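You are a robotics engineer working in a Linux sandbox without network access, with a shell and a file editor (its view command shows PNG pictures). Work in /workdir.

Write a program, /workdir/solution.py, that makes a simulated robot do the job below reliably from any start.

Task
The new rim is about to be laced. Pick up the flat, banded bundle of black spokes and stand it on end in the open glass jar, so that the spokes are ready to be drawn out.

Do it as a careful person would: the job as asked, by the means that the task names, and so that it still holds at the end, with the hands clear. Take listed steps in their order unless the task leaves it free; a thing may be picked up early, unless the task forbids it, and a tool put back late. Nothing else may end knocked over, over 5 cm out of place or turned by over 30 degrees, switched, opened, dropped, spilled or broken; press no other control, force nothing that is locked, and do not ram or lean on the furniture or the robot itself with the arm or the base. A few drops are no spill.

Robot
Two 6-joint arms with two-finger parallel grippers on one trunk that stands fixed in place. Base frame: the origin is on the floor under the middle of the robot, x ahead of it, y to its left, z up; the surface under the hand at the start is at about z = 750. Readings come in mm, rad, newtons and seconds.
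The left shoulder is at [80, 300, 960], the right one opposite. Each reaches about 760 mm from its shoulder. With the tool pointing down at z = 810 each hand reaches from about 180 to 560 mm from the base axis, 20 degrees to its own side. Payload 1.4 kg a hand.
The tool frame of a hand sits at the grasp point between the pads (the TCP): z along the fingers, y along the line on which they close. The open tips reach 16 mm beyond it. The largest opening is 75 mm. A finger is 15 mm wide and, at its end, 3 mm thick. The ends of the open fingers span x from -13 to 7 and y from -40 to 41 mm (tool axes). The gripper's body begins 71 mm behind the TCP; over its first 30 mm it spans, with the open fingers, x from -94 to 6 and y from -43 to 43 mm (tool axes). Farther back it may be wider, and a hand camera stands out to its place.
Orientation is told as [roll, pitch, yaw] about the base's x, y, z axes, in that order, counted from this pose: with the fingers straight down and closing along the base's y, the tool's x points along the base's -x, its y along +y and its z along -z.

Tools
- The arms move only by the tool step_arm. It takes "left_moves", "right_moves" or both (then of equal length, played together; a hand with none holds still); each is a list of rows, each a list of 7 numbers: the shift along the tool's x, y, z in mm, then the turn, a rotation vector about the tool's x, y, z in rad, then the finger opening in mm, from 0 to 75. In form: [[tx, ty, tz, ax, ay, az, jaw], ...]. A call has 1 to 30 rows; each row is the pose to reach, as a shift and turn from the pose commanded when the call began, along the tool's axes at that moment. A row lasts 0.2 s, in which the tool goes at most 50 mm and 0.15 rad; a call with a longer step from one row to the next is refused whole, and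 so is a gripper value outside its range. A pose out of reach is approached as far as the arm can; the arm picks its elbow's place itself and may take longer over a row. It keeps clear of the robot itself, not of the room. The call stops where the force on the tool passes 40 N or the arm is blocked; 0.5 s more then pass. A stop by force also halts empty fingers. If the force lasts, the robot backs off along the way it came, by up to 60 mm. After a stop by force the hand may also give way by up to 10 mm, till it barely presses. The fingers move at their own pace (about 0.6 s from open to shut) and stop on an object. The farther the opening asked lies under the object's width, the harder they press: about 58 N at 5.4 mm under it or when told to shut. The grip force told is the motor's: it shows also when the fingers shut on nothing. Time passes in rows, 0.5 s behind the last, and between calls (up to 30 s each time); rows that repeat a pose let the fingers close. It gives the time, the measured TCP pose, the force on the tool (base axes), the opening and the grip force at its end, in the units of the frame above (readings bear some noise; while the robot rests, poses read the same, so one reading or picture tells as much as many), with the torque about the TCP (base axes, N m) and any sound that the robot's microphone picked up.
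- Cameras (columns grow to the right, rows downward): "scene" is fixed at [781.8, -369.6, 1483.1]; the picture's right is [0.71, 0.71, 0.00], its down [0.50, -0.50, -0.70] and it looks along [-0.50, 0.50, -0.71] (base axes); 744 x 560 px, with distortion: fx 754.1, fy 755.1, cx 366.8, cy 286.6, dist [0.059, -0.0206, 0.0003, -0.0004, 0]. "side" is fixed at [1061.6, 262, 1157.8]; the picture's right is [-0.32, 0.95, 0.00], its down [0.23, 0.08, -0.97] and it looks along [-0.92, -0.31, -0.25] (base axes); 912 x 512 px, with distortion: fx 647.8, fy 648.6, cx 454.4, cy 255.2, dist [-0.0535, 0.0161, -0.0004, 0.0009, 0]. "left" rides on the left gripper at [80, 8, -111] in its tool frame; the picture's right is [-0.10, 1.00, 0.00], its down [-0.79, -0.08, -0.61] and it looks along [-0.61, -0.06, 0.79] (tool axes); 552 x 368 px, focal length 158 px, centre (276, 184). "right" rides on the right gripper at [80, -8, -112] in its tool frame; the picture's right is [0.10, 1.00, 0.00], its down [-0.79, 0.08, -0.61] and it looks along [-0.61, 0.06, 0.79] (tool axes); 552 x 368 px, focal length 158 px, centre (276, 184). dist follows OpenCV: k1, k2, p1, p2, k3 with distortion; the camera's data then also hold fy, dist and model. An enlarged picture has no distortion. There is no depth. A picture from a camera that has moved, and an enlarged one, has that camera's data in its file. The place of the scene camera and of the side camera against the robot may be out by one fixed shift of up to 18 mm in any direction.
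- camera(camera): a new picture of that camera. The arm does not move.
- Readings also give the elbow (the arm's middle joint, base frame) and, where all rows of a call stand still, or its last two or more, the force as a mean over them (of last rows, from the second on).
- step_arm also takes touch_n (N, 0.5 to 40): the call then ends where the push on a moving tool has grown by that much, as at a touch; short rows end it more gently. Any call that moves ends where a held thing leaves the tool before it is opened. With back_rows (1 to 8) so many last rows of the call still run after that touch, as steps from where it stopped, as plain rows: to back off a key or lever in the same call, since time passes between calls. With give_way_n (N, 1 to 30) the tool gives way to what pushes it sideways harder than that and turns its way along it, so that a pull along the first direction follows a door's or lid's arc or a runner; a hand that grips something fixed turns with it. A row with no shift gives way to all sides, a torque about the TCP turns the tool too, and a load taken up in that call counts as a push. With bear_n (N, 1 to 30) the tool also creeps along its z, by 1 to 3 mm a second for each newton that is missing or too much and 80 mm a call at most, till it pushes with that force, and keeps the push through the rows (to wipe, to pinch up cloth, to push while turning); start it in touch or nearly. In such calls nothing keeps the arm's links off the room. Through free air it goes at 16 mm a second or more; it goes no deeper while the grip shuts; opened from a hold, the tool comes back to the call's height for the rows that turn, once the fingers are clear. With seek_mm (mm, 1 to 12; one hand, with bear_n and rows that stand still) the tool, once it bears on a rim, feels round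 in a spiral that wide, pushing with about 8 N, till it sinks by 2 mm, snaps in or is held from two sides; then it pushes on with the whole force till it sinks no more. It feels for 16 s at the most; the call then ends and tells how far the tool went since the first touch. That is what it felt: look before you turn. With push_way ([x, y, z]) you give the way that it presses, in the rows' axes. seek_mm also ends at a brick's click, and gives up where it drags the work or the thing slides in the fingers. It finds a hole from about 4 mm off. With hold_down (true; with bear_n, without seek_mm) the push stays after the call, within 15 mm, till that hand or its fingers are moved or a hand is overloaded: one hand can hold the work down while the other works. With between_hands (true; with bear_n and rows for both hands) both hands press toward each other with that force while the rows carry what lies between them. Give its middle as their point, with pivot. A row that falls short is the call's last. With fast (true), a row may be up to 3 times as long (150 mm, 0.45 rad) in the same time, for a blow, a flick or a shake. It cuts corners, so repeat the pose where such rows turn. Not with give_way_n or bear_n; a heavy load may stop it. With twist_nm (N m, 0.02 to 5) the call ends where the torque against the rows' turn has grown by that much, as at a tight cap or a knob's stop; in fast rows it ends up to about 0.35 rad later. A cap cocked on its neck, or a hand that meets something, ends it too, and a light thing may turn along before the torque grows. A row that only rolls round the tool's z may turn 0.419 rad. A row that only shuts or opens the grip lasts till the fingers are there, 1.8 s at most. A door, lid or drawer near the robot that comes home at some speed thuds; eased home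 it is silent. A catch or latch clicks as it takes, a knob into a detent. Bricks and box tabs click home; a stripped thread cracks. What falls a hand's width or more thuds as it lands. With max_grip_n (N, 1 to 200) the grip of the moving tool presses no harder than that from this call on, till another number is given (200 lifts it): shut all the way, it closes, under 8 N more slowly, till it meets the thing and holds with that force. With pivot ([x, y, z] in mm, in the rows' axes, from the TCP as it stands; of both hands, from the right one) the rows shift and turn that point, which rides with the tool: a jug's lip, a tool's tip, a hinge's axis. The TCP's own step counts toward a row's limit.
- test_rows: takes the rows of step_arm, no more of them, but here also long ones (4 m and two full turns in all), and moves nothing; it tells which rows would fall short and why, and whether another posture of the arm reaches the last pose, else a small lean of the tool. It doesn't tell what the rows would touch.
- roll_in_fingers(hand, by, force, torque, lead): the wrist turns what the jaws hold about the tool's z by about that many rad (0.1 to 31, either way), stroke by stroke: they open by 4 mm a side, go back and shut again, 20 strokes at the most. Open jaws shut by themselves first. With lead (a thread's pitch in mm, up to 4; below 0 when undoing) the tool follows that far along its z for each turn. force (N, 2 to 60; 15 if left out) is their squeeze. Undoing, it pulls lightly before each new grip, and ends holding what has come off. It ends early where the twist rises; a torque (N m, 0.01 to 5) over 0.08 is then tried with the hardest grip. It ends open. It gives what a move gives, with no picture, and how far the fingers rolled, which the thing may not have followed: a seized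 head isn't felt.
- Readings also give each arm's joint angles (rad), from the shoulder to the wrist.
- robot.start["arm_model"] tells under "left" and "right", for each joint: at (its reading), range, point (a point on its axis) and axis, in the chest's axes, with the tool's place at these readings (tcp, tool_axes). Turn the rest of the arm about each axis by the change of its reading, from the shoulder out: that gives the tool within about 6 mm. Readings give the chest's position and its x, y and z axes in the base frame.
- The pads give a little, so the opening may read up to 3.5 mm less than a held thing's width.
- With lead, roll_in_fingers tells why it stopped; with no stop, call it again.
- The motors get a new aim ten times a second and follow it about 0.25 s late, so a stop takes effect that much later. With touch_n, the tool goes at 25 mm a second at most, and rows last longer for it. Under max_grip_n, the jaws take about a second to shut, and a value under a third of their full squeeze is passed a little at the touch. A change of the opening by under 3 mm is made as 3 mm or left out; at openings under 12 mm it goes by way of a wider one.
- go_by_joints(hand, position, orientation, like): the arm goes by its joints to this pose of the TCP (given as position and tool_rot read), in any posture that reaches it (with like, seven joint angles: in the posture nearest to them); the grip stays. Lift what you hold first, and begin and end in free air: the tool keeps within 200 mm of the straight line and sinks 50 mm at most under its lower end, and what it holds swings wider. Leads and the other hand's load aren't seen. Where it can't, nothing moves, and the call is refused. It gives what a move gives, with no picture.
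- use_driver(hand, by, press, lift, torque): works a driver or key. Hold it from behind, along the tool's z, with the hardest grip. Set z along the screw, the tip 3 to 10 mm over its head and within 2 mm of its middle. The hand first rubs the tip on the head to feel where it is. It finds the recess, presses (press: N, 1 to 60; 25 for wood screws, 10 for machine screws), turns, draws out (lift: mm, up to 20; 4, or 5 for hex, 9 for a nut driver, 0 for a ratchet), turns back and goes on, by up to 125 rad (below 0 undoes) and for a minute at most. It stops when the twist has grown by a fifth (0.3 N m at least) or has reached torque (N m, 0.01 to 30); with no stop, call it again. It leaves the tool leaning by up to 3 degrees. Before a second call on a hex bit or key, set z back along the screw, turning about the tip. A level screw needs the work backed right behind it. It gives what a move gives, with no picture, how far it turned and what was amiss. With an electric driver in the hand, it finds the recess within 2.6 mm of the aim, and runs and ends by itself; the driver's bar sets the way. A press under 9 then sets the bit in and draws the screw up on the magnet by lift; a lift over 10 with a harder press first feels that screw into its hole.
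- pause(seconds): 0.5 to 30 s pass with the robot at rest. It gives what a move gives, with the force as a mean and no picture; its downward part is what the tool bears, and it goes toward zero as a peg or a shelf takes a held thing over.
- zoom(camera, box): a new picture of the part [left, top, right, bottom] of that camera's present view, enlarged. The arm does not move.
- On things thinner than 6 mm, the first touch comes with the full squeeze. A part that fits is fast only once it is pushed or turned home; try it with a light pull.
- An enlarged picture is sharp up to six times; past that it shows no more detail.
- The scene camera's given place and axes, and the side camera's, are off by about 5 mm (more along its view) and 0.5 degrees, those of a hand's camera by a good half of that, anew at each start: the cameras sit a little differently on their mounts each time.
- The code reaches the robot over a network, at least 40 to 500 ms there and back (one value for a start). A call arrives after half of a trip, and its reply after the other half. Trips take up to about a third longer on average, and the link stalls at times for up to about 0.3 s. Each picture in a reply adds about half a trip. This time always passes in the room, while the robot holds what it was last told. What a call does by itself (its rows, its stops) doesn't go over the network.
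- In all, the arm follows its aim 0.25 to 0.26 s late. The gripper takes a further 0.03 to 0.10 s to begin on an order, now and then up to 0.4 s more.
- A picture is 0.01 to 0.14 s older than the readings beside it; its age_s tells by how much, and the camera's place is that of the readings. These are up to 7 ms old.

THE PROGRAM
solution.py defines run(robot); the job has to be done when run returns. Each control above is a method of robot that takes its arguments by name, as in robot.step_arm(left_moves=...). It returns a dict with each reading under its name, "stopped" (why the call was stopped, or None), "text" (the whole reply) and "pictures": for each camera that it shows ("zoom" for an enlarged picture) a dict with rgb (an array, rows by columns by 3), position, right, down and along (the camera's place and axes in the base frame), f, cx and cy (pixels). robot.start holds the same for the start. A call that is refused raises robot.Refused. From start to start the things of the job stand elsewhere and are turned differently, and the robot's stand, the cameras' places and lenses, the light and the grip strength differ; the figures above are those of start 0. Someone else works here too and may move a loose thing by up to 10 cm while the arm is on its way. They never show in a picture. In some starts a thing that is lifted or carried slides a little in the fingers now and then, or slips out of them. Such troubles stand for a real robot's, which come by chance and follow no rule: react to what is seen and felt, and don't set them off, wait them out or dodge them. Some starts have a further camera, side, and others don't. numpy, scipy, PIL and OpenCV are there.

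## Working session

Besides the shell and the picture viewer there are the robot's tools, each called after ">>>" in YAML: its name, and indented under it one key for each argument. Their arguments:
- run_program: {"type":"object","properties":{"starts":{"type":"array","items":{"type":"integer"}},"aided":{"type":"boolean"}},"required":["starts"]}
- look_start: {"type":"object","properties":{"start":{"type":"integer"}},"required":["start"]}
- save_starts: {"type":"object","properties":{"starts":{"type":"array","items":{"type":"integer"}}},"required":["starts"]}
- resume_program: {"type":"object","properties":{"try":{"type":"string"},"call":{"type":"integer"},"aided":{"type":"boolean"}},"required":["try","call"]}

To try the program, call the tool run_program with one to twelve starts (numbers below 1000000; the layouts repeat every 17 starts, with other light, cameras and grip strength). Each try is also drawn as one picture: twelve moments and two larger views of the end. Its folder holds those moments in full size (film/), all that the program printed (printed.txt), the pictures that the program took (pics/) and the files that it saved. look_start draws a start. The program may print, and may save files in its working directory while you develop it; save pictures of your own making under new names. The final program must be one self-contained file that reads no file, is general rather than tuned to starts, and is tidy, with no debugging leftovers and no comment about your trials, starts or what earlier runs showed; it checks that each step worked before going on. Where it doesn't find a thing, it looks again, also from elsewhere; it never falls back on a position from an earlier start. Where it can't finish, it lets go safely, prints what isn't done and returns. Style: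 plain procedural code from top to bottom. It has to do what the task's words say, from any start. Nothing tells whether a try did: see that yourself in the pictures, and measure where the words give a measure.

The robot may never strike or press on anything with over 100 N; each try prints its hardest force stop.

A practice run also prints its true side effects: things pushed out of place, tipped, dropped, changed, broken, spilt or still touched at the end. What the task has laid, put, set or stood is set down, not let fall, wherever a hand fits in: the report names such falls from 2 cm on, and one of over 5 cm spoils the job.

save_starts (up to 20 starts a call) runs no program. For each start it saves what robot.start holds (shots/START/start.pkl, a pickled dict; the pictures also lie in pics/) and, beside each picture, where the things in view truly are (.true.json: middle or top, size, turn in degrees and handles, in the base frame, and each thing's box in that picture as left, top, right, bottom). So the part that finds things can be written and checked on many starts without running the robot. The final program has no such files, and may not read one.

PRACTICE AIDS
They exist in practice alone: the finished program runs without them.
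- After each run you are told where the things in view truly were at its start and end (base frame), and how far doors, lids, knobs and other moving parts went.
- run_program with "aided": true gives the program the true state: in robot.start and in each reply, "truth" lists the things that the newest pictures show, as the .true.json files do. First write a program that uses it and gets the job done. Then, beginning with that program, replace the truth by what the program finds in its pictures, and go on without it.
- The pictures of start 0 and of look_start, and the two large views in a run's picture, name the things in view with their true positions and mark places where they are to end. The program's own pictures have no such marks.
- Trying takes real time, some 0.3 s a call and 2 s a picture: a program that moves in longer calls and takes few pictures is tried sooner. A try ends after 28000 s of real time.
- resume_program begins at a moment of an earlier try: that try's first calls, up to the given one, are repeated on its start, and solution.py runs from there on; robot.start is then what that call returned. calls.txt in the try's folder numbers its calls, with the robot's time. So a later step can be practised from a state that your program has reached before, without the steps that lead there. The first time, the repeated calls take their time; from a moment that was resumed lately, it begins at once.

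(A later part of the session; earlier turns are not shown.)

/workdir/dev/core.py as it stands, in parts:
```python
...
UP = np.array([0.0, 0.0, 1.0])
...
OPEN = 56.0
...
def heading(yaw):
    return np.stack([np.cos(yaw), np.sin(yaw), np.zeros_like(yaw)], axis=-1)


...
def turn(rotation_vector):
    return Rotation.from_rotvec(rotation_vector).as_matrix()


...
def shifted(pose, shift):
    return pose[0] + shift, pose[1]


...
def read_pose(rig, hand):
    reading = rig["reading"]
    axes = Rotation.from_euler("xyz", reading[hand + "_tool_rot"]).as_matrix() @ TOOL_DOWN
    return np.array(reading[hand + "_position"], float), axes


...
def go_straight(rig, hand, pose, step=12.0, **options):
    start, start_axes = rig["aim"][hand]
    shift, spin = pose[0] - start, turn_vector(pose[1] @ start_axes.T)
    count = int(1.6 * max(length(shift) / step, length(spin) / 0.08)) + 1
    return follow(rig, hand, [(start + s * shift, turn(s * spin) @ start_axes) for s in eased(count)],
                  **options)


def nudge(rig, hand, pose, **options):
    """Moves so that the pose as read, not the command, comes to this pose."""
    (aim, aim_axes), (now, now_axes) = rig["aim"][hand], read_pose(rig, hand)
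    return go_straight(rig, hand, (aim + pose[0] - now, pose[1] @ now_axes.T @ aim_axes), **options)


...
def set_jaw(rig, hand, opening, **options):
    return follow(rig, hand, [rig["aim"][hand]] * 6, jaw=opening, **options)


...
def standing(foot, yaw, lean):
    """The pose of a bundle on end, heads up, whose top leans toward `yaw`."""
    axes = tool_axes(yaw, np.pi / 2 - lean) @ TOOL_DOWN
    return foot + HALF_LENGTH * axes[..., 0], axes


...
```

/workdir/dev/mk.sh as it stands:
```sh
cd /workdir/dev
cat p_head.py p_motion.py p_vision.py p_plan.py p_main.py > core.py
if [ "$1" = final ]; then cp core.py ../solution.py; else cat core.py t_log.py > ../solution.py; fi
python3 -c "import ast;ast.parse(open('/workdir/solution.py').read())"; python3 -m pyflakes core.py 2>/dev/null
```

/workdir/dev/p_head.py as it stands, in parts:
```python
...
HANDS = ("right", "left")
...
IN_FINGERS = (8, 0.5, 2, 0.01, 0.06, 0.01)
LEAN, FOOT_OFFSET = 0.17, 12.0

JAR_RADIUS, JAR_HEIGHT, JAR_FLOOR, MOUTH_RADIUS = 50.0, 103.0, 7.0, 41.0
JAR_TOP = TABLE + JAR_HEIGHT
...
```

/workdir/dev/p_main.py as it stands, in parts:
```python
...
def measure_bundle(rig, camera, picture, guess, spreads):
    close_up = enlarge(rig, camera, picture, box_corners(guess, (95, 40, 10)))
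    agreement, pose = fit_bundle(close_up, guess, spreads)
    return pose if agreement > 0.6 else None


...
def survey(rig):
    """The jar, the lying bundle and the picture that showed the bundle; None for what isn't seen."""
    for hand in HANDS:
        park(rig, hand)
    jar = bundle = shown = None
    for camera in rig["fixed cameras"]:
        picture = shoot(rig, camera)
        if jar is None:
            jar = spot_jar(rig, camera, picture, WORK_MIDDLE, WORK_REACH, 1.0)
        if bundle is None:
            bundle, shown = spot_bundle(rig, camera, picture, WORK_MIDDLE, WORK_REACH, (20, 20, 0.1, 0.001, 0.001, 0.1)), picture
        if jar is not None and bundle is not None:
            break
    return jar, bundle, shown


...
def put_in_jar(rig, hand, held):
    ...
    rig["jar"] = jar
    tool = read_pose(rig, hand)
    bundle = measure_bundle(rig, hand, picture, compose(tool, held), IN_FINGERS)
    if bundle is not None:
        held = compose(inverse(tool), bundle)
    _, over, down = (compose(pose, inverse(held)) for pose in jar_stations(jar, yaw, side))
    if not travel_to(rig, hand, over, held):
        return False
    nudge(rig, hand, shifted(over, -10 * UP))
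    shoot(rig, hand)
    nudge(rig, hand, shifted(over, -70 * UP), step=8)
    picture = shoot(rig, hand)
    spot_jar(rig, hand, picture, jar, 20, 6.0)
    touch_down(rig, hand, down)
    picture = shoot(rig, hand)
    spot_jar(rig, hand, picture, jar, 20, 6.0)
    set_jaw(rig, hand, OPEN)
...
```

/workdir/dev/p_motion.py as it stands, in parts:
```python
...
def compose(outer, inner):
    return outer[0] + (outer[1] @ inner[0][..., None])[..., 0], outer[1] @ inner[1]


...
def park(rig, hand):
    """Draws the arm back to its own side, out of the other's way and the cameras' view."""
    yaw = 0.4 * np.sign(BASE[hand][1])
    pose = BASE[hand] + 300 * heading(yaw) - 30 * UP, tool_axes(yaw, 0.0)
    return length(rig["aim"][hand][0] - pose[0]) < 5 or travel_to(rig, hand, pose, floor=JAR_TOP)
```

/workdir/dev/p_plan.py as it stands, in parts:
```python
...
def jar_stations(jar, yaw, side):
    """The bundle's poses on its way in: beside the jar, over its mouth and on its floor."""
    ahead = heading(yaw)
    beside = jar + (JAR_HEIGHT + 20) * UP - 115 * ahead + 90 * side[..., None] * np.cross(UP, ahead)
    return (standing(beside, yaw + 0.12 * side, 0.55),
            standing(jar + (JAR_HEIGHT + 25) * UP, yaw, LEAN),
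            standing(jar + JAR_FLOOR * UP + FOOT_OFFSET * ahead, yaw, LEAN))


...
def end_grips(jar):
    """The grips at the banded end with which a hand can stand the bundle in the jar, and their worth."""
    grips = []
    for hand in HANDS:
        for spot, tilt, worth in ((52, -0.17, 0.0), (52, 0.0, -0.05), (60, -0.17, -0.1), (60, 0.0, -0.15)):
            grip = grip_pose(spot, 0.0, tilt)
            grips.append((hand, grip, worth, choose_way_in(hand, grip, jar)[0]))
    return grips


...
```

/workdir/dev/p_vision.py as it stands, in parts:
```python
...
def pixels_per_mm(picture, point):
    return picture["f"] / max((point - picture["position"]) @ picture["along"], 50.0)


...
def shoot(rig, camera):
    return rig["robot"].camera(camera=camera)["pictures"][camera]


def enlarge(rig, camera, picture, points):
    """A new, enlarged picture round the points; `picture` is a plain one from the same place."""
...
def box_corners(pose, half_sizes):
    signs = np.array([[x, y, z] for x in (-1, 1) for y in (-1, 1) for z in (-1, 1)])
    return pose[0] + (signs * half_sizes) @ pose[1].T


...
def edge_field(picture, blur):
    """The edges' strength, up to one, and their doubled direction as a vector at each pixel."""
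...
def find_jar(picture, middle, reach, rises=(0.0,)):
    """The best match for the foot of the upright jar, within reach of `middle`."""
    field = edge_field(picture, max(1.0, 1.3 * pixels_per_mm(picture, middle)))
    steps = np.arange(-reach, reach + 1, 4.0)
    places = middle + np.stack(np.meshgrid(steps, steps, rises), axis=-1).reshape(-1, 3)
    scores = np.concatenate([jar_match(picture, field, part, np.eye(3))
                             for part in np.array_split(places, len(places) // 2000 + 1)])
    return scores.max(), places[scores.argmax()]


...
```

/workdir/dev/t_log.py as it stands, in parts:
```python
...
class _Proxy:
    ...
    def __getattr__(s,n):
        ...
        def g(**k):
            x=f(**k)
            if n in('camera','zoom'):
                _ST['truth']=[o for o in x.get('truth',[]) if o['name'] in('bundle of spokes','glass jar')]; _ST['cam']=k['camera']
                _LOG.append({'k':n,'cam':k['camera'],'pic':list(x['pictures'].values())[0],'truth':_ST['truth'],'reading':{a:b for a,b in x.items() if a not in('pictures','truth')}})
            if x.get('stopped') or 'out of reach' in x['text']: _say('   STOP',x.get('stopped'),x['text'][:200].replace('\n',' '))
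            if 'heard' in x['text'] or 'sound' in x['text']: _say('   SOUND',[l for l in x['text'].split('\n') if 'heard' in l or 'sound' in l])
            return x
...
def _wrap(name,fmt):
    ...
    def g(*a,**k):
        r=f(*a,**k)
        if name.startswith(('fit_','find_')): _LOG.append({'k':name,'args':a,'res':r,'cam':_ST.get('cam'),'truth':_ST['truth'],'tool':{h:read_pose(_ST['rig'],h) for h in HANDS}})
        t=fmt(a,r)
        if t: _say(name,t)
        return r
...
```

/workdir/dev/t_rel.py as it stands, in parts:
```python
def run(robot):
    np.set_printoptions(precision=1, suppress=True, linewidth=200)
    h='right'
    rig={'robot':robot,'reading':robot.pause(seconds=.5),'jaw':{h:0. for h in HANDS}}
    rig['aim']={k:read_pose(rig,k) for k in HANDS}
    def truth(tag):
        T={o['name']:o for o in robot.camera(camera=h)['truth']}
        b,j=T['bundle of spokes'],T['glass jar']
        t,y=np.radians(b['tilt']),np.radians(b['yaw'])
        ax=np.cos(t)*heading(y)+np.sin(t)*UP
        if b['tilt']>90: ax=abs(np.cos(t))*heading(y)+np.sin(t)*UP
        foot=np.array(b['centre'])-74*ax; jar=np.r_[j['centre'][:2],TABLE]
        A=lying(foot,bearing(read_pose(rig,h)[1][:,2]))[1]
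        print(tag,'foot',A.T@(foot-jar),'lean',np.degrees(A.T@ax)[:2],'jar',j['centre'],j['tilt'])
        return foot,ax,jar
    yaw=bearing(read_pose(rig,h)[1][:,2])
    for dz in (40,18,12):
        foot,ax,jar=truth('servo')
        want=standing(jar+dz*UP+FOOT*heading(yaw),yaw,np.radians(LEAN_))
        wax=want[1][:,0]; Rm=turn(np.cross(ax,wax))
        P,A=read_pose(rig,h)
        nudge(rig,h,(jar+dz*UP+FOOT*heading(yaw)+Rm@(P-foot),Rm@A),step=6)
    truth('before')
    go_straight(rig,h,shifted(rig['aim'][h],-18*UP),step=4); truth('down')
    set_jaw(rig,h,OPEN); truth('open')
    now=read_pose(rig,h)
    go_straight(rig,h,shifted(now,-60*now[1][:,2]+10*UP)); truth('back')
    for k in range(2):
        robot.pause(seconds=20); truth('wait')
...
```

>>> resume_program:
  try: "008_start5"
  call: 30
  aided: true

```text
start 5: the program ran to its end; ended at 121 s after 18 calls; force stops 0; side effects: none; picture: runs/010_start5/film.png
truly, at the start (base frame, mm): bundle of spokes middle [418.0, -110.0, 752.0], turned 89.0 degrees; glass jar middle [600.0, 100.0, 801.0], turned -90.0 degrees; spoke nipple middle [663.0, 340.0, 876.0], turned 37.0 degrees; spoke nipple middle [658.0, 374.0, 870.0], turned 27.0 degrees; spanner middle [635.0, -300.0, 754.0], turned -78.0 degrees; spoke nipple middle [675.0, 306.0, 878.0], turned 32.0 degrees; spoke nipple middle [661.0, 409.0, 863.0], turned 42.0 degrees; spoke nipple middle [694.0, 276.0, 878.0], turned 31.0 degrees; spoke nipple middle [718.0, 250.0, 875.0], turned 34.0 degrees; spoke 3 anticlockwise of the valve hole middle [721.0, 358.0, 842.0], turned to -0.0 degrees (shut 0.0, open 25.0); spoke 5 anticlockwise of the valve hole middle [724.0, 342.0, 842.0], turned to 0.0 degrees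 (shut 0.0, open 25.0); spoke 4 anticlockwise of the valve hole middle [728.0, 368.0, 867.0], turned to -0.0 degrees (shut 0.0, open 25.0); spoke nipple middle [748.0, 231.0, 870.0], turned 22.0 degrees; spoke 6 anticlockwise of the valve hole middle [756.0, 309.0, 867.0], turned to -0.0 degrees (shut 0.0, open 25.0); spoke 1 anticlockwise of the valve hole middle [733.0, 419.0, 825.0], turned to -0.0 degrees (shut 0.0, open 25.0); spoke 7 anticlockwise of the valve hole middle [765.0, 292.0, 842.0], turned to 0.0 degrees (shut 0.0, open 25.0)
truly, at the end (base frame, mm): bundle of spokes middle [604.0, 103.0, 816.0], turned 42.0 degrees; glass jar middle [600.0, 100.0, 801.0], turned -90.0 degrees; spoke nipple middle [718.0, 250.0, 875.0], turned 34.0 degrees; spoke nipple middle [694.0, 276.0, 878.0], turned 31.0 degrees; spoke nipple middle [748.0, 231.0, 870.0], turned 22.0 degrees; spoke nipple middle [675.0, 306.0, 878.0], turned 32.0 degrees; spoke nipple middle [663.0, 340.0, 876.0], turned 37.0 degrees; spoke 7 anticlockwise of the valve hole middle [765.0, 292.0, 842.0], turned to 0.0 degrees (shut 0.0, open 25.0); spoke 6 anticlockwise of the valve hole middle [756.0, 309.0, 867.0], turned to -0.0 degrees (shut 0.0, open 25.0); spoke nipple middle [658.0, 374.0, 870.0], turned 27.0 degrees; spoke 5 anticlockwise of the valve hole middle [724.0, 342.0, 842.0], turned to 0.0 degrees (shut 0.0, open 25.0); spoke nipple middle [661.0, 409.0, 863.0], turned 42.0 degrees; spoke 3 anticlockwise of the valve hole middle [721.0, 358.0, 842.0], turned to -0.0 degrees (shut 0.0, open 25.0); spoke 4 anticlockwise of the valve hole middle [728.0, 368.0, 867.0], turned to -0.0 degrees (shut 0.0, open 25.0); spoke 2 anticlockwise of the valve hole middle [727.0, 383.0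, 862.0], turned to -0.0 degrees (shut 0.0, open 25.0); axle nut middle [740.0, -235.0, 754.0], turned -90.0 degrees
truly, parts that move: spoke 3 anticlockwise of the valve hole turns from 0 (shut) to 25 (open) degrees: -0 at the start, -0 to -0 on the way, -0 at the end; spoke 5 anticlockwise of the valve hole turns from 0 (shut) to 25 (open) degrees: 0 at the start, 0 to 0 on the way, 0 at the end; spoke 4 anticlockwise of the valve hole turns from 0 (shut) to 25 (open) degrees: -0 at the start, -0 to -0 on the way, -0 at the end; spoke 6 anticlockwise of the valve hole turns from 0 (shut) to 25 (open) degrees: -0 at the start, -0 to -0 on the way, -0 at the end; spoke 1 anticlockwise of the valve hole turns from 0 (shut) to 25 (open) degrees: -0 at the start, -0 to -0 on the way, -0 at the end; spoke 7 anticlockwise of the valve hole turns from 0 (shut) to 25 (open) degrees: 0 at the start, 0 to 0 on the way, 0 at the end; spoke 13 anticlockwise of the valve hole turns from 0 (shut) to 25 (open) degrees: 0 at the start, 0 to 0 on the way, 0 at the end; spoke 2 anticlockwise of the valve hole turns from 0 (shut) to 25 (open) degrees: -0 at the start, -0 to -0 on the way, -0 at the end
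servo foot [ 0.9 -2.9 55.7] lean [ 8.  -0.3] jar [600.0, 100.0, 801.0] 0
servo foot [-3.9 -3.4 39.9] lean [ 9.  -0.4] jar [600.0, 100.0, 801.0] 0
servo foot [-10.7  -1.9  19.4] lean [10.9 -0.2] jar [600.0, 100.0, 801.0] 0
before foot [-8.6 -0.6  9.1] lean [9.9 0.3] jar [600.0, 100.0, 801.0] 0
down foot [ 0.3 -2.   4.7] lean [7.9 0.7] jar [600.0, 100.0, 801.0] 0
open foot [-38.4   3.    6.1] lean [33.5 -3. ] jar [600.0, 100.0, 801.0] 0
back foot [-38.4   3.    6.1] lean [33.5 -3. ] jar [600.0, 100.0, 801.0] 0
wait foot [-38.4   3.    6.1] lean [33.5 -3. ] jar [600.0, 100.0, 801.0] 0
wait foot [-38.4   3.    6.1] lean [33.5 -3. ] jar [600.0, 100.0, 801.0] 0
```

```bash
cd /workdir/dev; python3 - <<'E'
s=open('t_rel.py').read()
s=s[:s.index("    for dz in")]+'''    def quiet():
        import io,contextlib
        with contextlib.redirect_stdout(io.StringIO()): return truth('')
    def carry(f0,a0,f1,a1):
        Rm=turn(np.cross(a0,a1)); P,A=read_pose(rig,h)
        return f1+Rm@(P-f0),Rm@A
    for F,L,Y in TESTS:
        for dz in (35,22,12,3):
            foot,ax,jar=quiet()
            f1=jar+dz*UP+F*heading(yaw)+Y*np.cross(UP,heading(yaw))
            nudge(rig,h,carry(foot,ax,f1,standing(f1,yaw,np.radians(L))[1][:,0]),step=5)
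        f0,a0,_=truth('down %s %s %s'%(F,L,Y))
        set_jaw(rig,h,OPEN); robot.pause(seconds=4); f1,a1,_=truth('   open')
        if a1[2]<np.cos(.45): return
        nudge(rig,h,carry(f0,a0,f1,a1),step=5); set_jaw(rig,h,0.)
        go_straight(rig,h,shifted(rig['aim'][h],45*UP-10*heading(yaw)),step=5)
TESTS=[(16,5,0),(12,7,0),(20,3,3),(12,4,0),(12,7,5),(8,8,0),(8,5,-4),(4,12,0),(4,8,0),(0,15,0),(-4,18,0)]
'''
open('t_rel.py','w').write(s)
E
cat core.py t_rel.py > ../solution.py
```

```text
(no output)
```

>>> resume_program:
  try: "008_start5"
  call: 30
  aided: true

```text
start 5: the program ran to its end; ended at 164 s after 58 calls; force stops 0; side effects: none; picture: runs/011_start5/film.png
truly, at the start (base frame, mm): bundle of spokes middle [418.0, -110.0, 752.0], turned 89.0 degrees; glass jar middle [600.0, 100.0, 801.0], turned -90.0 degrees; spoke nipple middle [663.0, 340.0, 876.0], turned 37.0 degrees; spoke nipple middle [658.0, 374.0, 870.0], turned 27.0 degrees; spanner middle [635.0, -300.0, 754.0], turned -78.0 degrees; spoke nipple middle [675.0, 306.0, 878.0], turned 32.0 degrees; spoke nipple middle [661.0, 409.0, 863.0], turned 42.0 degrees; spoke nipple middle [694.0, 276.0, 878.0], turned 31.0 degrees; spoke nipple middle [718.0, 250.0, 875.0], turned 34.0 degrees; spoke 3 anticlockwise of the valve hole middle [721.0, 358.0, 842.0], turned to -0.0 degrees (shut 0.0, open 25.0); spoke 5 anticlockwise of the valve hole middle [724.0, 342.0, 842.0], turned to 0.0 degrees (shut 0.0, open 25.0); spoke 4 anticlockwise of the valve hole middle [728.0, 368.0, 867.0], turned to -0.0 degrees (shut 0.0, open 25.0); spoke nipple middle [748.0, 231.0, 870.0], turned 22.0 degrees; spoke 6 anticlockwise of the valve hole middle [756.0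, 309.0, 867.0], turned to -0.0 degrees (shut 0.0, open 25.0); spoke 1 anticlockwise of the valve hole middle [733.0, 419.0, 825.0], turned to -0.0 degrees (shut 0.0, open 25.0); spoke 7 anticlockwise of the valve hole middle [765.0, 292.0, 842.0], turned to 0.0 degrees (shut 0.0, open 25.0)
truly, at the end (base frame, mm): bundle of spokes middle [604.0, 102.0, 815.0], turned 30.0 degrees; glass jar middle [599.0, 99.0, 801.0], turned -90.0 degrees; spoke nipple middle [718.0, 250.0, 875.0], turned 34.0 degrees; spoke nipple middle [694.0, 276.0, 878.0], turned 31.0 degrees; spoke nipple middle [748.0, 231.0, 870.0], turned 22.0 degrees; spoke nipple middle [675.0, 306.0, 878.0], turned 32.0 degrees; spoke nipple middle [663.0, 340.0, 876.0], turned 37.0 degrees; spoke nipple middle [658.0, 374.0, 870.0], turned 27.0 degrees; spoke 6 anticlockwise of the valve hole middle [756.0, 309.0, 867.0], turned to -0.0 degrees (shut 0.0, open 25.0); spoke nipple middle [661.0, 409.0, 863.0], turned 42.0 degrees; spoke 7 anticlockwise of the valve hole middle [765.0, 292.0, 842.0], turned to 0.0 degrees (shut 0.0, open 25.0); spoke 5 anticlockwise of the valve hole middle [724.0, 342.0, 842.0], turned to 0.0 degrees (shut 0.0, open 25.0); spoke 3 anticlockwise of the valve hole middle [721.0, 358.0, 842.0], turned to -0.0 degrees (shut 0.0, open 25.0); spoke 4 anticlockwise of the valve hole middle [728.0, 368.0, 867.0], turned to -0.0 degrees (shut 0.0, open 25.0); worn rim middle [811.0, 370.0, 825.0], turned 140.0 degrees; axle nut middle [740.0, -235.0, 754.0], turned -90.0 degrees
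truly, parts that move: spoke 3 anticlockwise of the valve hole turns from 0 (shut) to 25 (open) degrees: -0 at the start, -0 to -0 on the way, -0 at the end; spoke 5 anticlockwise of the valve hole turns from 0 (shut) to 25 (open) degrees: 0 at the start, 0 to 0 on the way, 0 at the end; spoke 4 anticlockwise of the valve hole turns from 0 (shut) to 25 (open) degrees: -0 at the start, -0 to -0 on the way, -0 at the end; spoke 6 anticlockwise of the valve hole turns from 0 (shut) to 25 (open) degrees: -0 at the start, -0 to -0 on the way, -0 at the end; spoke 1 anticlockwise of the valve hole turns from 0 (shut) to 25 (open) degrees: -0 at the start, -0 to -0 on the way, -0 at the end; spoke 7 anticlockwise of the valve hole turns from 0 (shut) to 25 (open) degrees: 0 at the start, 0 to 0 on the way, 0 at the end; spoke 13 anticlockwise of the valve hole turns from 0 (shut) to 25 (open) degrees: 0 at the start, 0 to 0 on the way, 0 at the end; spoke 2 anticlockwise of the valve hole turns from 0 (shut) to 25 (open) degrees: -0 at the start, -0 to -0 on the way, -0 at the end
down 16 5 0 foot [15.6  2.7  4.3] lean [ 5. -0.] jar [600.0, 100.0, 801.0] 0
   open foot [11.6  0.5  4.6] lean [11.9  1. ] jar [600.0, 100.0, 801.0] 0
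down 12 7 0 foot [12.2 -0.5  4.6] lean [ 7.  -0.3] jar [600.0, 100.0, 801.0] 0
   open foot [8.8 0.2 4.9] lean [12.9  0.2] jar [600.0, 100.0, 801.0] 0
down 20 3 3 foot [19.6  4.3  4.1] lean [3. 0.] jar [600.0, 100.0, 801.0] 0
   open foot [20.5  4.   4.3] lean [ 5.  -0.4] jar [600.0, 100.0, 801.0] 0
down 12 4 0 foot [-35.7  12.1   5.1] lean [ 31.9 -10.8] jar [599.0, 99.0, 801.0] 0
   open foot [-35.6  12.2   5.1] lean [ 31.9 -10.9] jar [599.0, 99.0, 801.0] 0
```

```bash
cd /workdir/dev; python3 - <<'E'
s=open('p_head.py').read()
s=s.replace("LEAN, FOOT_OFFSET = 0.17, 12.0","LEAN, FOOT_OFFSET = 0.09, 17.0").replace("JAR_FLOOR, MOUTH_RADIUS = 50.0, 103.0, 7.0, 41.0","JAR_FLOOR = 50.0, 103.0, 4.0")
open('p_head.py','w').write(s)
s=open('p_plan.py').read()
s=s.replace("((52, -0.17, 0.0), (52, 0.0, -0.05), (60, -0.17, -0.1), (60, 0.0, -0.15))","((52, -0.2, 0.0), (60, -0.2, -0.1))")
s=s.replace("yaw + 0.12 * side, 0.55)","yaw + 0.12 * side, 0.52)")
open('p_plan.py','w').write(s)
s=open('p_vision.py').read()
s=s.replace("field = edge_field(picture, max(1.0, 1.3 * pixels_per_mm(picture, middle)))","field = edge_field(picture, max(1.0, 1.3 * pixels_per_mm(picture, middle + JAR_HEIGHT * UP)))")
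open('p_vision.py','w').write(s)
s=open('p_main.py').read()
a=s.index("    nudge(rig, hand, shifted(over, -10 * UP))"); b=s.index("    park(rig, hand)\n    return True")
s=s[:a]+'''    nudge(rig, hand, shifted(over, -12 * UP))
    for depth in (63, 73, 85):
        nudge(rig, hand, shifted(over, -depth * UP), step=8)
        picture = shoot(rig, hand)
        enlarge(rig, hand, picture, box_corners((jar + 95 * UP, np.eye(3)), (48, 48, 15)))
        measure_bundle(rig, hand, picture, compose(read_pose(rig, hand), held), IN_FINGERS)
    nudge(rig, hand, shifted(over, -120 * UP), step=8)
    picture = shoot(rig, hand)
    enlarge(rig, hand, picture, box_corners((jar + 65 * UP, np.eye(3)), (48, 48, 55)))
    set_jaw(rig, hand, OPEN)
    now = read_pose(rig, hand)
    go_straight(rig, hand, shifted(now, -30 * now[1][:, 2] + 60 * UP))
    picture = shoot(rig, hand)
    enlarge(rig, hand, picture, box_corners((jar + 105 * UP, np.eye(3)), (48, 48, 45)))
'''+s[b:]
s=s.replace("    park(rig, hand)\n    return True","""    park(rig, hand)
    picture = shoot(rig, 'scene')
    enlarge(rig, 'scene', picture, box_corners((jar + 75 * UP, np.eye(3)), (65, 65, 85)))
    return True""")
open('p_main.py','w').write(s)
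s=open('t_log.py').read()
s=s.replace("'reading':{a:b for a,b in x.items() if a not in('pictures','truth')}}","'tool':{h:read_pose(_ST['rig'],h) for h in HANDS}}")
open('t_log.py','w').write(s)
E
sh mk.sh
```

```text
(no output)
```

>>> run_program:
  starts: [0,10,15,3,7,12]
  aided: true

```text
start 0: the program ran to its end; ended at 77 s after 51 calls; force stops 0; side effects: none; picture: runs/012_start0/film.png
truly, at the start (base frame, mm): bundle of spokes middle [442.0, 21.0, 752.0], turned 80.0 degrees; glass jar middle [537.0, 8.0, 801.0], turned 74.0 degrees; spanner middle [635.0, -300.0, 754.0], turned -78.0 degrees; spoke 3 anticlockwise of the valve hole middle [721.0, 358.0, 842.0], turned to -0.0 degrees (shut 0.0, open 25.0); spoke 1 anticlockwise of the valve hole middle [733.0, 419.0, 825.0], turned to -0.0 degrees (shut 0.0, open 25.0); spoke 27 anticlockwise of the valve hole middle [743.0, 432.0, 822.0], turned to -0.0 degrees (shut 0.0, open 25.0); spoke 9 anticlockwise of the valve hole middle [778.0, 285.0, 836.0], turned to 0.0 degrees (shut 0.0, open 25.0); kitchen scale tare button middle [644.0, -575.0, 769.0], slid to -0.0 (shut 0.0, open 2.0); oily sprocket middle [775.0, -370.0, 751.0], turned -90.0 degrees; kitchen scale middle [730.0, -520.0, 759.0], turned -90.0 degrees; sprockets on the hub middle [799.0, 363.0, 786.0], turned to -0.0 degrees (shut 0.0, open 360.0); spoked wheel middle [810.0, 369.0, 823.0], turned 140.0 degrees; worn rim middle [811.0, 370.0, 825.0], turned 140.0 degrees; wheel axle middle [811.0, 370.0, 828.0], turned to 0.0 degrees (shut 0.0, open 360.0)
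truly, at the end (base frame, mm): bundle of spokes middle [541.0, 6.0, 815.0], turned -16.0 degrees; glass jar middle [537.0, 8.0, 801.0], turned 74.0 degrees; spanner middle [635.0, -300.0, 754.0], turned -78.0 degrees; kitchen scale middle [730.0, -520.0, 759.0], turned -90.0 degrees
truly, parts that move: spoke 3 anticlockwise of the valve hole turns from 0 (shut) to 25 (open) degrees: -0 at the start, -0 to -0 on the way, -0 at the end; spoke 1 anticlockwise of the valve hole turns from 0 (shut) to 25 (open) degrees: -0 at the start, -0 to -0 on the way, -0 at the end; spoke 27 anticlockwise of the valve hole turns from 0 (shut) to 25 (open) degrees: -0 at the start, -0 to -0 on the way, -0 at the end; spoke 9 anticlockwise of the valve hole turns from 0 (shut) to 25 (open) degrees: 0 at the start, 0 to 0 on the way, 0 at the end; kitchen scale tare button slides from 0 (shut) to 2 (open) mm: -0 at the start, -0 to -0 on the way, -0 at the end; sprockets on the hub turns from 0 (shut) to 360 (open) degrees: -0 at the start, -0 to -0 on the way, -0 at the end; wheel axle turns from 0 (shut) to 360 (open) degrees: 0 at the start, 0 to 0 on the way, 0 at the end; spoke 8 anticlockwise of the valve hole turns from 0 (shut) to 25 (open) degrees: 0 at the start, 0 to 0 on the way, 0 at the end

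start 10: the program ran to its end; ended at 100 s after 49 calls; force stops 0; side effects: none; picture: runs/012_start10/film.png
truly, at the start (base frame, mm): bundle of spokes middle [547.0, -9.0, 752.0], turned -5.0 degrees; glass jar middle [530.0, 130.0, 801.0], turned -7.0 degrees; spoke nipple middle [713.0, 340.0, 876.0], turned 37.0 degrees; spanner middle [685.0, -300.0, 754.0], turned -78.0 degrees; spoke nipple middle [708.0, 374.0, 870.0], turned 27.0 degrees; spoke nipple middle [711.0, 409.0, 863.0], turned 42.0 degrees; spoke nipple middle [722.0, 442.0, 853.0], turned 23.0 degrees; spoke 3 anticlockwise of the valve hole middle [771.0, 358.0, 842.0], turned to -0.0 degrees (shut 0.0, open 25.0); spoke 5 anticlockwise of the valve hole middle [774.0, 342.0, 842.0], turned to 0.0 degrees (shut 0.0, open 25.0); spoke 4 anticlockwise of the valve hole middle [778.0, 368.0, 867.0], turned to -0.0 degrees (shut 0.0, open 25.0); spoke 2 anticlockwise of the valve hole middle [777.0, 383.0, 862.0], turned to -0.0 degrees (shut 0.0, open 25.0); spoke 1 anticlockwise of the valve hole middle [783.0, 419.0, 825.0], turned to -0.0 degrees (shut 0.0, open 25.0); spoke 6 anticlockwise of the valve hole middle [806.0, 309.0, 867.0], turned to -0.0 degrees (shut 0.0, open 25.0); axle nut middle [790.0, -235.0, 754.0], turned -90.0 degrees; spoke 7 anticlockwise of the valve hole middle [815.0, 292.0, 842.0], turned to 0.0 degrees (shut 0.0, open 25.0); spoke 27 anticlockwise of the valve hole middle [793.0, 432.0, 822.0], turned to -0.0 degrees (shut 0.0, open 25.0)
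truly, at the end (base frame, mm): bundle of spokes middle [547.0, -9.0, 752.0], turned -5.0 degrees; glass jar middle [530.0, 130.0, 801.0], turned -7.0 degrees; spanner middle [685.0, -300.0, 754.0], turned -78.0 degrees; axle nut middle [790.0, -235.0, 754.0], turned -90.0 degrees; spoke nipple middle [713.0, 340.0, 876.0], turned 37.0 degrees; spoke 7 anticlockwise of the valve hole middle [815.0, 292.0, 842.0], turned to 0.0 degrees (shut 0.0, open 25.0); spoke nipple middle [708.0, 374.0, 870.0], turned 27.0 degrees; spoke 9 anticlockwise of the valve hole middle [828.0, 285.0, 836.0], turned to 0.0 degrees (shut 0.0, open 25.0); spoke 6 anticlockwise of the valve hole middle [806.0, 309.0, 867.0], turned to -0.0 degrees (shut 0.0, open 25.0); spoke 8 anticlockwise of the valve hole middle [818.0, 299.0, 868.0], turned to 0.0 degrees (shut 0.0, open 25.0); spoke 5 anticlockwise of the valve hole middle [774.0, 342.0, 842.0], turned to 0.0 degrees (shut 0.0, open 25.0)
truly, parts that move: spoke 3 anticlockwise of the valve hole turns from 0 (shut) to 25 (open) degrees: -0 at the start, -0 to -0 on the way, -0 at the end; spoke 5 anticlockwise of the valve hole turns from 0 (shut) to 25 (open) degrees: 0 at the start, 0 to 0 on the way, 0 at the end; spoke 4 anticlockwise of the valve hole turns from 0 (shut) to 25 (open) degrees: -0 at the start, -0 to -0 on the way, -0 at the end; spoke 2 anticlockwise of the valve hole turns from 0 (shut) to 25 (open) degrees: -0 at the start, -0 to -0 on the way, -0 at the end; spoke 1 anticlockwise of the valve hole turns from 0 (shut) to 25 (open) degrees: -0 at the start, -0 to -0 on the way, -0 at the end; spoke 6 anticlockwise of the valve hole turns from 0 (shut) to 25 (open) degrees: -0 at the start, -0 to -0 on the way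, -0 at the end; spoke 7 anticlockwise of the valve hole turns from 0 (shut) to 25 (open) degrees: 0 at the start, 0 to 0 on the way, 0 at the end; spoke 27 anticlockwise of the valve hole turns from 0 (shut) to 25 (open) degrees: -0 at the start, -0 to -0 on the way, -0 at the end

start 15: the program ran to its end; ended at 134 s after 85 calls; force stops 0; side effects: none; picture: runs/012_start15/film.png
truly, at the start (base frame, mm): bundle of spokes middle [530.0, -50.0, 752.0], turned 70.0 degrees; glass jar middle [650.0, 50.0, 801.0], turned -90.0 degrees; spoke nipple middle [713.0, 290.0, 876.0], turned 37.0 degrees; spanner middle [685.0, -350.0, 754.0], turned -78.0 degrees; spoke nipple middle [725.0, 256.0, 878.0], turned 32.0 degrees; spoke nipple middle [744.0, 226.0, 878.0], turned 31.0 degrees; spoke 3 anticlockwise of the valve hole middle [771.0, 308.0, 842.0], turned to -0.0 degrees (shut 0.0, open 25.0); spoke 5 anticlockwise of the valve hole middle [774.0, 292.0, 842.0], turned to 0.0 degrees (shut 0.0, open 25.0); spoke 4 anticlockwise of the valve hole middle [778.0, 318.0, 867.0], turned to -0.0 degrees (shut 0.0, open 25.0); spoke 2 anticlockwise of the valve hole middle [777.0, 333.0, 862.0], turned to -0.0 degrees (shut 0.0, open 25.0); spoke nipple middle [768.0, 200.0, 875.0], turned 34.0 degrees; spoke 1 anticlockwise of the valve hole middle [783.0, 369.0, 825.0], turned to -0.0 degrees (shut 0.0, open 25.0); spoke 27 anticlockwise of the valve hole middle [793.0, 382.0, 822.0], turned to -0.0 degrees (shut 0.0, open 25.0); spoke 6 anticlockwise of the valve hole middle [806.0, 259.0, 867.0], turned to -0.0 degrees (shut 0.0, open 25.0); spoke nipple middle [798.0, 181.0, 870.0], turned 22.0 degrees; spoke 28 anticlockwise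 of the valve hole middle [803.0, 390.0, 846.0], turned to -0.0 degrees (shut 0.0, open 25.0)
truly, at the end (base frame, mm): bundle of spokes middle [524.0, -45.0, 752.0], turned 66.0 degrees; glass jar middle [650.0, 50.0, 801.0], turned -90.0 degrees; spanner middle [685.0, -350.0, 754.0], turned -78.0 degrees; spoke nipple middle [713.0, 290.0, 876.0], turned 37.0 degrees; spoke nipple middle [768.0, 200.0, 875.0], turned 34.0 degrees; spoke nipple middle [744.0, 226.0, 878.0], turned 31.0 degrees; spoke nipple middle [798.0, 181.0, 870.0], turned 22.0 degrees; spoke nipple middle [725.0, 256.0, 878.0], turned 32.0 degrees; spoke nipple middle [865.0, 163.0, 854.0], turned 21.0 degrees
truly, parts that move: spoke 3 anticlockwise of the valve hole turns from 0 (shut) to 25 (open) degrees: -0 at the start, -0 to -0 on the way, -0 at the end; spoke 5 anticlockwise of the valve hole turns from 0 (shut) to 25 (open) degrees: 0 at the start, 0 to 0 on the way, 0 at the end; spoke 4 anticlockwise of the valve hole turns from 0 (shut) to 25 (open) degrees: -0 at the start, -0 to -0 on the way, -0 at the end; spoke 2 anticlockwise of the valve hole turns from 0 (shut) to 25 (open) degrees: -0 at the start, -0 to -0 on the way, -0 at the end; spoke 1 anticlockwise of the valve hole turns from 0 (shut) to 25 (open) degrees: -0 at the start, -0 to -0 on the way, -0 at the end; spoke 27 anticlockwise of the valve hole turns from 0 (shut) to 25 (open) degrees: -0 at the start, -0 to -0 on the way, -0 at the end; spoke 6 anticlockwise of the valve hole turns from 0 (shut) to 25 (open) degrees: -0 at the start, -0 to -0 on the way, -0 at the end; spoke 28 anticlockwise of the valve hole turns from 0 (shut) to 25 (open) degrees: -0 at the start, -0 to -0 on the way, -0 at the end

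start 3: the program ran to its end; ended at 111 s after 78 calls; force stops 0; side effects: none; picture: runs/012_start3/film.png
truly, at the start (base frame, mm): bundle of spokes middle [348.0, -106.0, 752.0], turned -99.0 degrees; glass jar middle [421.0, 85.0, 801.0], turned 133.0 degrees; spoke nipple middle [608.0, 324.0, 870.0], turned 27.0 degrees; spoke nipple middle [613.0, 290.0, 876.0], turned 37.0 degrees; spoke nipple middle [611.0, 359.0, 863.0], turned 42.0 degrees; spoke nipple middle [625.0, 256.0, 878.0], turned 32.0 degrees; spanner middle [585.0, -350.0, 754.0], turned -78.0 degrees; spoke nipple middle [622.0, 392.0, 853.0], turned 23.0 degrees; spoke 3 anticlockwise of the valve hole middle [671.0, 308.0, 842.0], turned to -0.0 degrees (shut 0.0, open 25.0); spoke 5 anticlockwise of the valve hole middle [674.0, 292.0, 842.0], turned to 0.0 degrees (shut 0.0, open 25.0); spoke 4 anticlockwise of the valve hole middle [678.0, 318.0, 867.0], turned to -0.0 degrees (shut 0.0, open 25.0); spoke 2 anticlockwise of the valve hole middle [677.0, 333.0, 862.0], turned to -0.0 degrees (shut 0.0, open 25.0); spoke 1 anticlockwise of the valve hole middle [683.0, 369.0, 825.0], turned to -0.0 degrees (shut 0.0, open 25.0); spoke 6 anticlockwise of the valve hole middle [706.0, 259.0, 867.0], turned to -0.0 degrees (shut 0.0, open 25.0); spoke 27 anticlockwise of the valve hole middle [693.0, 382.0, 822.0], turned to -0.0 degrees (shut 0.0, open 25.0); axle nut middle [690.0, -285.0, 754.0], turned -90.0 degrees
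truly, at the end (base frame, mm): bundle of spokes middle [436.0, 108.0, 828.0], turned 53.0 degrees; glass jar middle [421.0, 85.0, 801.0], turned 133.0 degrees; spoke nipple middle [611.0, 359.0, 863.0], turned 42.0 degrees; spoke nipple middle [608.0, 324.0, 870.0], turned 27.0 degrees; spoke nipple middle [622.0, 392.0, 853.0], turned 23.0 degrees; spoke nipple middle [613.0, 290.0, 876.0], turned 37.0 degrees; spanner middle [585.0, -350.0, 754.0], turned -78.0 degrees; spoke nipple middle [625.0, 256.0, 878.0], turned 32.0 degrees; spoke 2 anticlockwise of the valve hole middle [677.0, 333.0, 862.0], turned to -0.0 degrees (shut 0.0, open 25.0); spoke 4 anticlockwise of the valve hole middle [678.0, 318.0, 867.0], turned to -0.0 degrees (shut 0.0, open 25.0); spoke 3 anticlockwise of the valve hole middle [671.0, 308.0, 842.0], turned to -0.0 degrees (shut 0.0, open 25.0); spoke 1 anticlockwise of the valve hole middle [683.0, 369.0, 825.0], turned to -0.0 degrees (shut 0.0, open 25.0); spoke 5 anticlockwise of the valve hole middle [674.0, 292.0, 842.0], turned to 0.0 degrees (shut 0.0, open 25.0); kitchen scale tare button middle [594.0, -625.0, 769.0], slid to -0.0 (shut 0.0, open 2.0); spoke 6 anticlockwise of the valve hole middle [706.0, 259.0, 867.0], turned to -0.0 degrees (shut 0.0, open 25.0); axle nut middle [690.0, -285.0, 754.0], turned -90.0 degrees
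truly, parts that move: spoke 3 anticlockwise of the valve hole turns from 0 (shut) to 25 (open) degrees: -0 at the start, -0 to -0 on the way, -0 at the end; spoke 5 anticlockwise of the valve hole turns from 0 (shut) to 25 (open) degrees: 0 at the start, 0 to 0 on the way, 0 at the end; spoke 4 anticlockwise of the valve hole turns from 0 (shut) to 25 (open) degrees: -0 at the start, -0 to -0 on the way, -0 at the end; spoke 2 anticlockwise of the valve hole turns from 0 (shut) to 25 (open) degrees: -0 at the start, -0 to -0 on the way, -0 at the end; spoke 1 anticlockwise of the valve hole turns from 0 (shut) to 25 (open) degrees: -0 at the start, -0 to -0 on the way, -0 at the end; spoke 6 anticlockwise of the valve hole turns from 0 (shut) to 25 (open) degrees: -0 at the start, -0 to -0 on the way, -0 at the end; spoke 27 anticlockwise of the valve hole turns from 0 (shut) to 25 (open) degrees: -0 at the start, -0 to -0 on the way, -0 at the end; spoke 7 anticlockwise of the valve hole turns from 0 (shut) to 25 (open) degrees: 0 at the start, 0 to 0 on the way, 0 at the end

start 7: the program ran to its end; ended at 112 s after 77 calls; force stops 0; side effects: none; picture: runs/012_start7/film.png
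truly, at the start (base frame, mm): bundle of spokes middle [460.0, -37.0, 752.0], turned -117.0 degrees; glass jar middle [537.0, 199.0, 801.0], turned 97.0 degrees; spanner middle [685.0, -250.0, 754.0], turned -78.0 degrees; spoke nipple middle [713.0, 390.0, 876.0], turned 37.0 degrees; spoke nipple middle [725.0, 356.0, 878.0], turned 32.0 degrees; spoke nipple middle [708.0, 424.0, 870.0], turned 27.0 degrees; spoke nipple middle [711.0, 459.0, 863.0], turned 42.0 degrees; spoke 5 anticlockwise of the valve hole middle [774.0, 392.0, 842.0], turned to 0.0 degrees (shut 0.0, open 25.0); spoke 3 anticlockwise of the valve hole middle [771.0, 408.0, 842.0], turned to -0.0 degrees (shut 0.0, open 25.0); spoke 4 anticlockwise of the valve hole middle [778.0, 418.0, 867.0], turned to -0.0 degrees (shut 0.0, open 25.0); spoke 6 anticlockwise of the valve hole middle [806.0, 359.0, 867.0], turned to -0.0 degrees (shut 0.0, open 25.0); spoke 7 anticlockwise of the valve hole middle [815.0, 342.0, 842.0], turned to 0.0 degrees (shut 0.0, open 25.0); spoke 8 anticlockwise of the valve hole middle [818.0, 349.0, 868.0], turned to 0.0 degrees (shut 0.0, open 25.0); spoke 1 anticlockwise of the valve hole middle [783.0, 469.0, 825.0], turned to -0.0 degrees (shut 0.0, open 25.0); kitchen scale middle [780.0, -470.0, 759.0], turned -90.0 degrees; spoke 27 anticlockwise of the valve hole middle [793.0, 482.0, 822.0], turned to -0.0 degrees (shut 0.0, open 25.0)
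truly, at the end (base frame, mm): bundle of spokes middle [541.0, 199.0, 816.0], turned -3.0 degrees; glass jar middle [537.0, 199.0, 801.0], turned 97.0 degrees; spoke nipple middle [708.0, 424.0, 870.0], turned 27.0 degrees; spoke nipple middle [713.0, 390.0, 876.0], turned 37.0 degrees; spoke nipple middle [711.0, 459.0, 863.0], turned 42.0 degrees; spoke nipple middle [725.0, 356.0, 878.0], turned 32.0 degrees; spanner middle [685.0, -250.0, 754.0], turned -78.0 degrees; spoke 3 anticlockwise of the valve hole middle [771.0, 408.0, 842.0], turned to -0.0 degrees (shut 0.0, open 25.0); spoke 4 anticlockwise of the valve hole middle [778.0, 418.0, 867.0], turned to -0.0 degrees (shut 0.0, open 25.0); spoke 5 anticlockwise of the valve hole middle [774.0, 392.0, 842.0], turned to 0.0 degrees (shut 0.0, open 25.0)
truly, parts that move: spoke 5 anticlockwise of the valve hole turns from 0 (shut) to 25 (open) degrees: 0 at the start, 0 to 0 on the way, 0 at the end; spoke 3 anticlockwise of the valve hole turns from 0 (shut) to 25 (open) degrees: -0 at the start, -0 to -0 on the way, -0 at the end; spoke 4 anticlockwise of the valve hole turns from 0 (shut) to 25 (open) degrees: -0 at the start, -0 to -0 on the way, -0 at the end; spoke 6 anticlockwise of the valve hole turns from 0 (shut) to 25 (open) degrees: -0 at the start, -0 to -0 on the way, -0 at the end; spoke 7 anticlockwise of the valve hole turns from 0 (shut) to 25 (open) degrees: 0 at the start, 0 to 0 on the way, 0 at the end; spoke 8 anticlockwise of the valve hole turns from 0 (shut) to 25 (open) degrees: 0 at the start, 0 to 0 on the way, 0 at the end; spoke 1 anticlockwise of the valve hole turns from 0 (shut) to 25 (open) degrees: -0 at the start, -0 to -0 on the way, -0 at the end; spoke 27 anticlockwise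 of the valve hole turns from 0 (shut) to 25 (open) degrees: -0 at the start, -0 to -0 on the way, -0 at the end

start 12: the program ran to its end; ended at 164 s after 101 calls; force stops 0; side effects: none; picture: runs/012_start12/film.png
truly, at the start (base frame, mm): bundle of spokes middle [550.0, -127.0, 752.0], turned 55.0 degrees; glass jar middle [470.0, 165.0, 801.0], turned -8.0 degrees; spoke nipple middle [663.0, 340.0, 876.0], turned 37.0 degrees; spoke nipple middle [658.0, 374.0, 870.0], turned 27.0 degrees; spanner middle [635.0, -300.0, 754.0], turned -78.0 degrees; spoke nipple middle [675.0, 306.0, 878.0], turned 32.0 degrees; spoke nipple middle [661.0, 409.0, 863.0], turned 42.0 degrees; spoke nipple middle [694.0, 276.0, 878.0], turned 31.0 degrees; spoke nipple middle [672.0, 442.0, 853.0], turned 23.0 degrees; spoke 3 anticlockwise of the valve hole middle [721.0, 358.0, 842.0], turned to -0.0 degrees (shut 0.0, open 25.0); spoke 5 anticlockwise of the valve hole middle [724.0, 342.0, 842.0], turned to 0.0 degrees (shut 0.0, open 25.0); spoke 4 anticlockwise of the valve hole middle [728.0, 368.0, 867.0], turned to -0.0 degrees (shut 0.0, open 25.0); spoke nipple middle [689.0, 471.0, 843.0], turned 46.0 degrees; spoke 2 anticlockwise of the valve hole middle [727.0, 383.0, 862.0], turned to -0.0 degrees (shut 0.0, open 25.0); spoke 6 anticlockwise of the valve hole middle [756.0, 309.0, 867.0], turned to -0.0 degrees (shut 0.0, open 25.0); spoke 1 anticlockwise of the valve hole middle [733.0, 419.0, 825.0], turned to -0.0 degrees (shut 0.0, open 25.0)
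truly, at the end (base frame, mm): bundle of spokes middle [473.0, 168.0, 815.0], turned 53.0 degrees; glass jar middle [470.0, 164.0, 801.0], turned -7.0 degrees; spoke nipple middle [658.0, 374.0, 870.0], turned 27.0 degrees; spoke nipple middle [661.0, 409.0, 863.0], turned 42.0 degrees; spoke nipple middle [663.0, 340.0, 876.0], turned 37.0 degrees; spoke nipple middle [672.0, 442.0, 853.0], turned 23.0 degrees; spoke nipple middle [675.0, 306.0, 878.0], turned 32.0 degrees; spanner middle [635.0, -300.0, 754.0], turned -78.0 degrees; spoke nipple middle [689.0, 471.0, 843.0], turned 46.0 degrees; spoke nipple middle [694.0, 276.0, 878.0], turned 31.0 degrees; spoke 2 anticlockwise of the valve hole middle [727.0, 383.0, 862.0], turned to -0.0 degrees (shut 0.0, open 25.0); spoke 3 anticlockwise of the valve hole middle [721.0, 358.0, 842.0], turned to -0.0 degrees (shut 0.0, open 25.0); spoke 4 anticlockwise of the valve hole middle [728.0, 368.0, 867.0], turned to -0.0 degrees (shut 0.0, open 25.0); spoke 5 anticlockwise of the valve hole middle [724.0, 342.0, 842.0], turned to 0.0 degrees (shut 0.0, open 25.0); spoke 1 anticlockwise of the valve hole middle [733.0, 419.0, 825.0], turned to -0.0 degrees (shut 0.0, open 25.0); spoke 27 anticlockwise of the valve hole middle [743.0, 432.0, 822.0], turned to -0.0 degrees (shut 0.0, open 25.0)
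truly, parts that move: spoke 3 anticlockwise of the valve hole turns from 0 (shut) to 25 (open) degrees: -0 at the start, -0 to -0 on the way, -0 at the end; spoke 5 anticlockwise of the valve hole turns from 0 (shut) to 25 (open) degrees: 0 at the start, 0 to 0 on the way, 0 at the end; spoke 4 anticlockwise of the valve hole turns from 0 (shut) to 25 (open) degrees: -0 at the start, -0 to -0 on the way, -0 at the end; spoke 2 anticlockwise of the valve hole turns from 0 (shut) to 25 (open) degrees: -0 at the start, -0 to -0 on the way, -0 at the end; spoke 6 anticlockwise of the valve hole turns from 0 (shut) to 25 (open) degrees: -0 at the start, -0 to -0 on the way, -0 at the end; spoke 1 anticlockwise of the valve hole turns from 0 (shut) to 25 (open) degrees: -0 at the start, -0 to -0 on the way, -0 at the end; kitchen scale tare button slides from 0 (shut) to 2 (open) mm: -0 at the start, -0 to -0 on the way, -0 at the end; spoke 27 anticlockwise of the valve hole turns from 0 (shut) to 25 (open) degrees: -0 at the start, -0 to -0 on the way, -0 at the end
```

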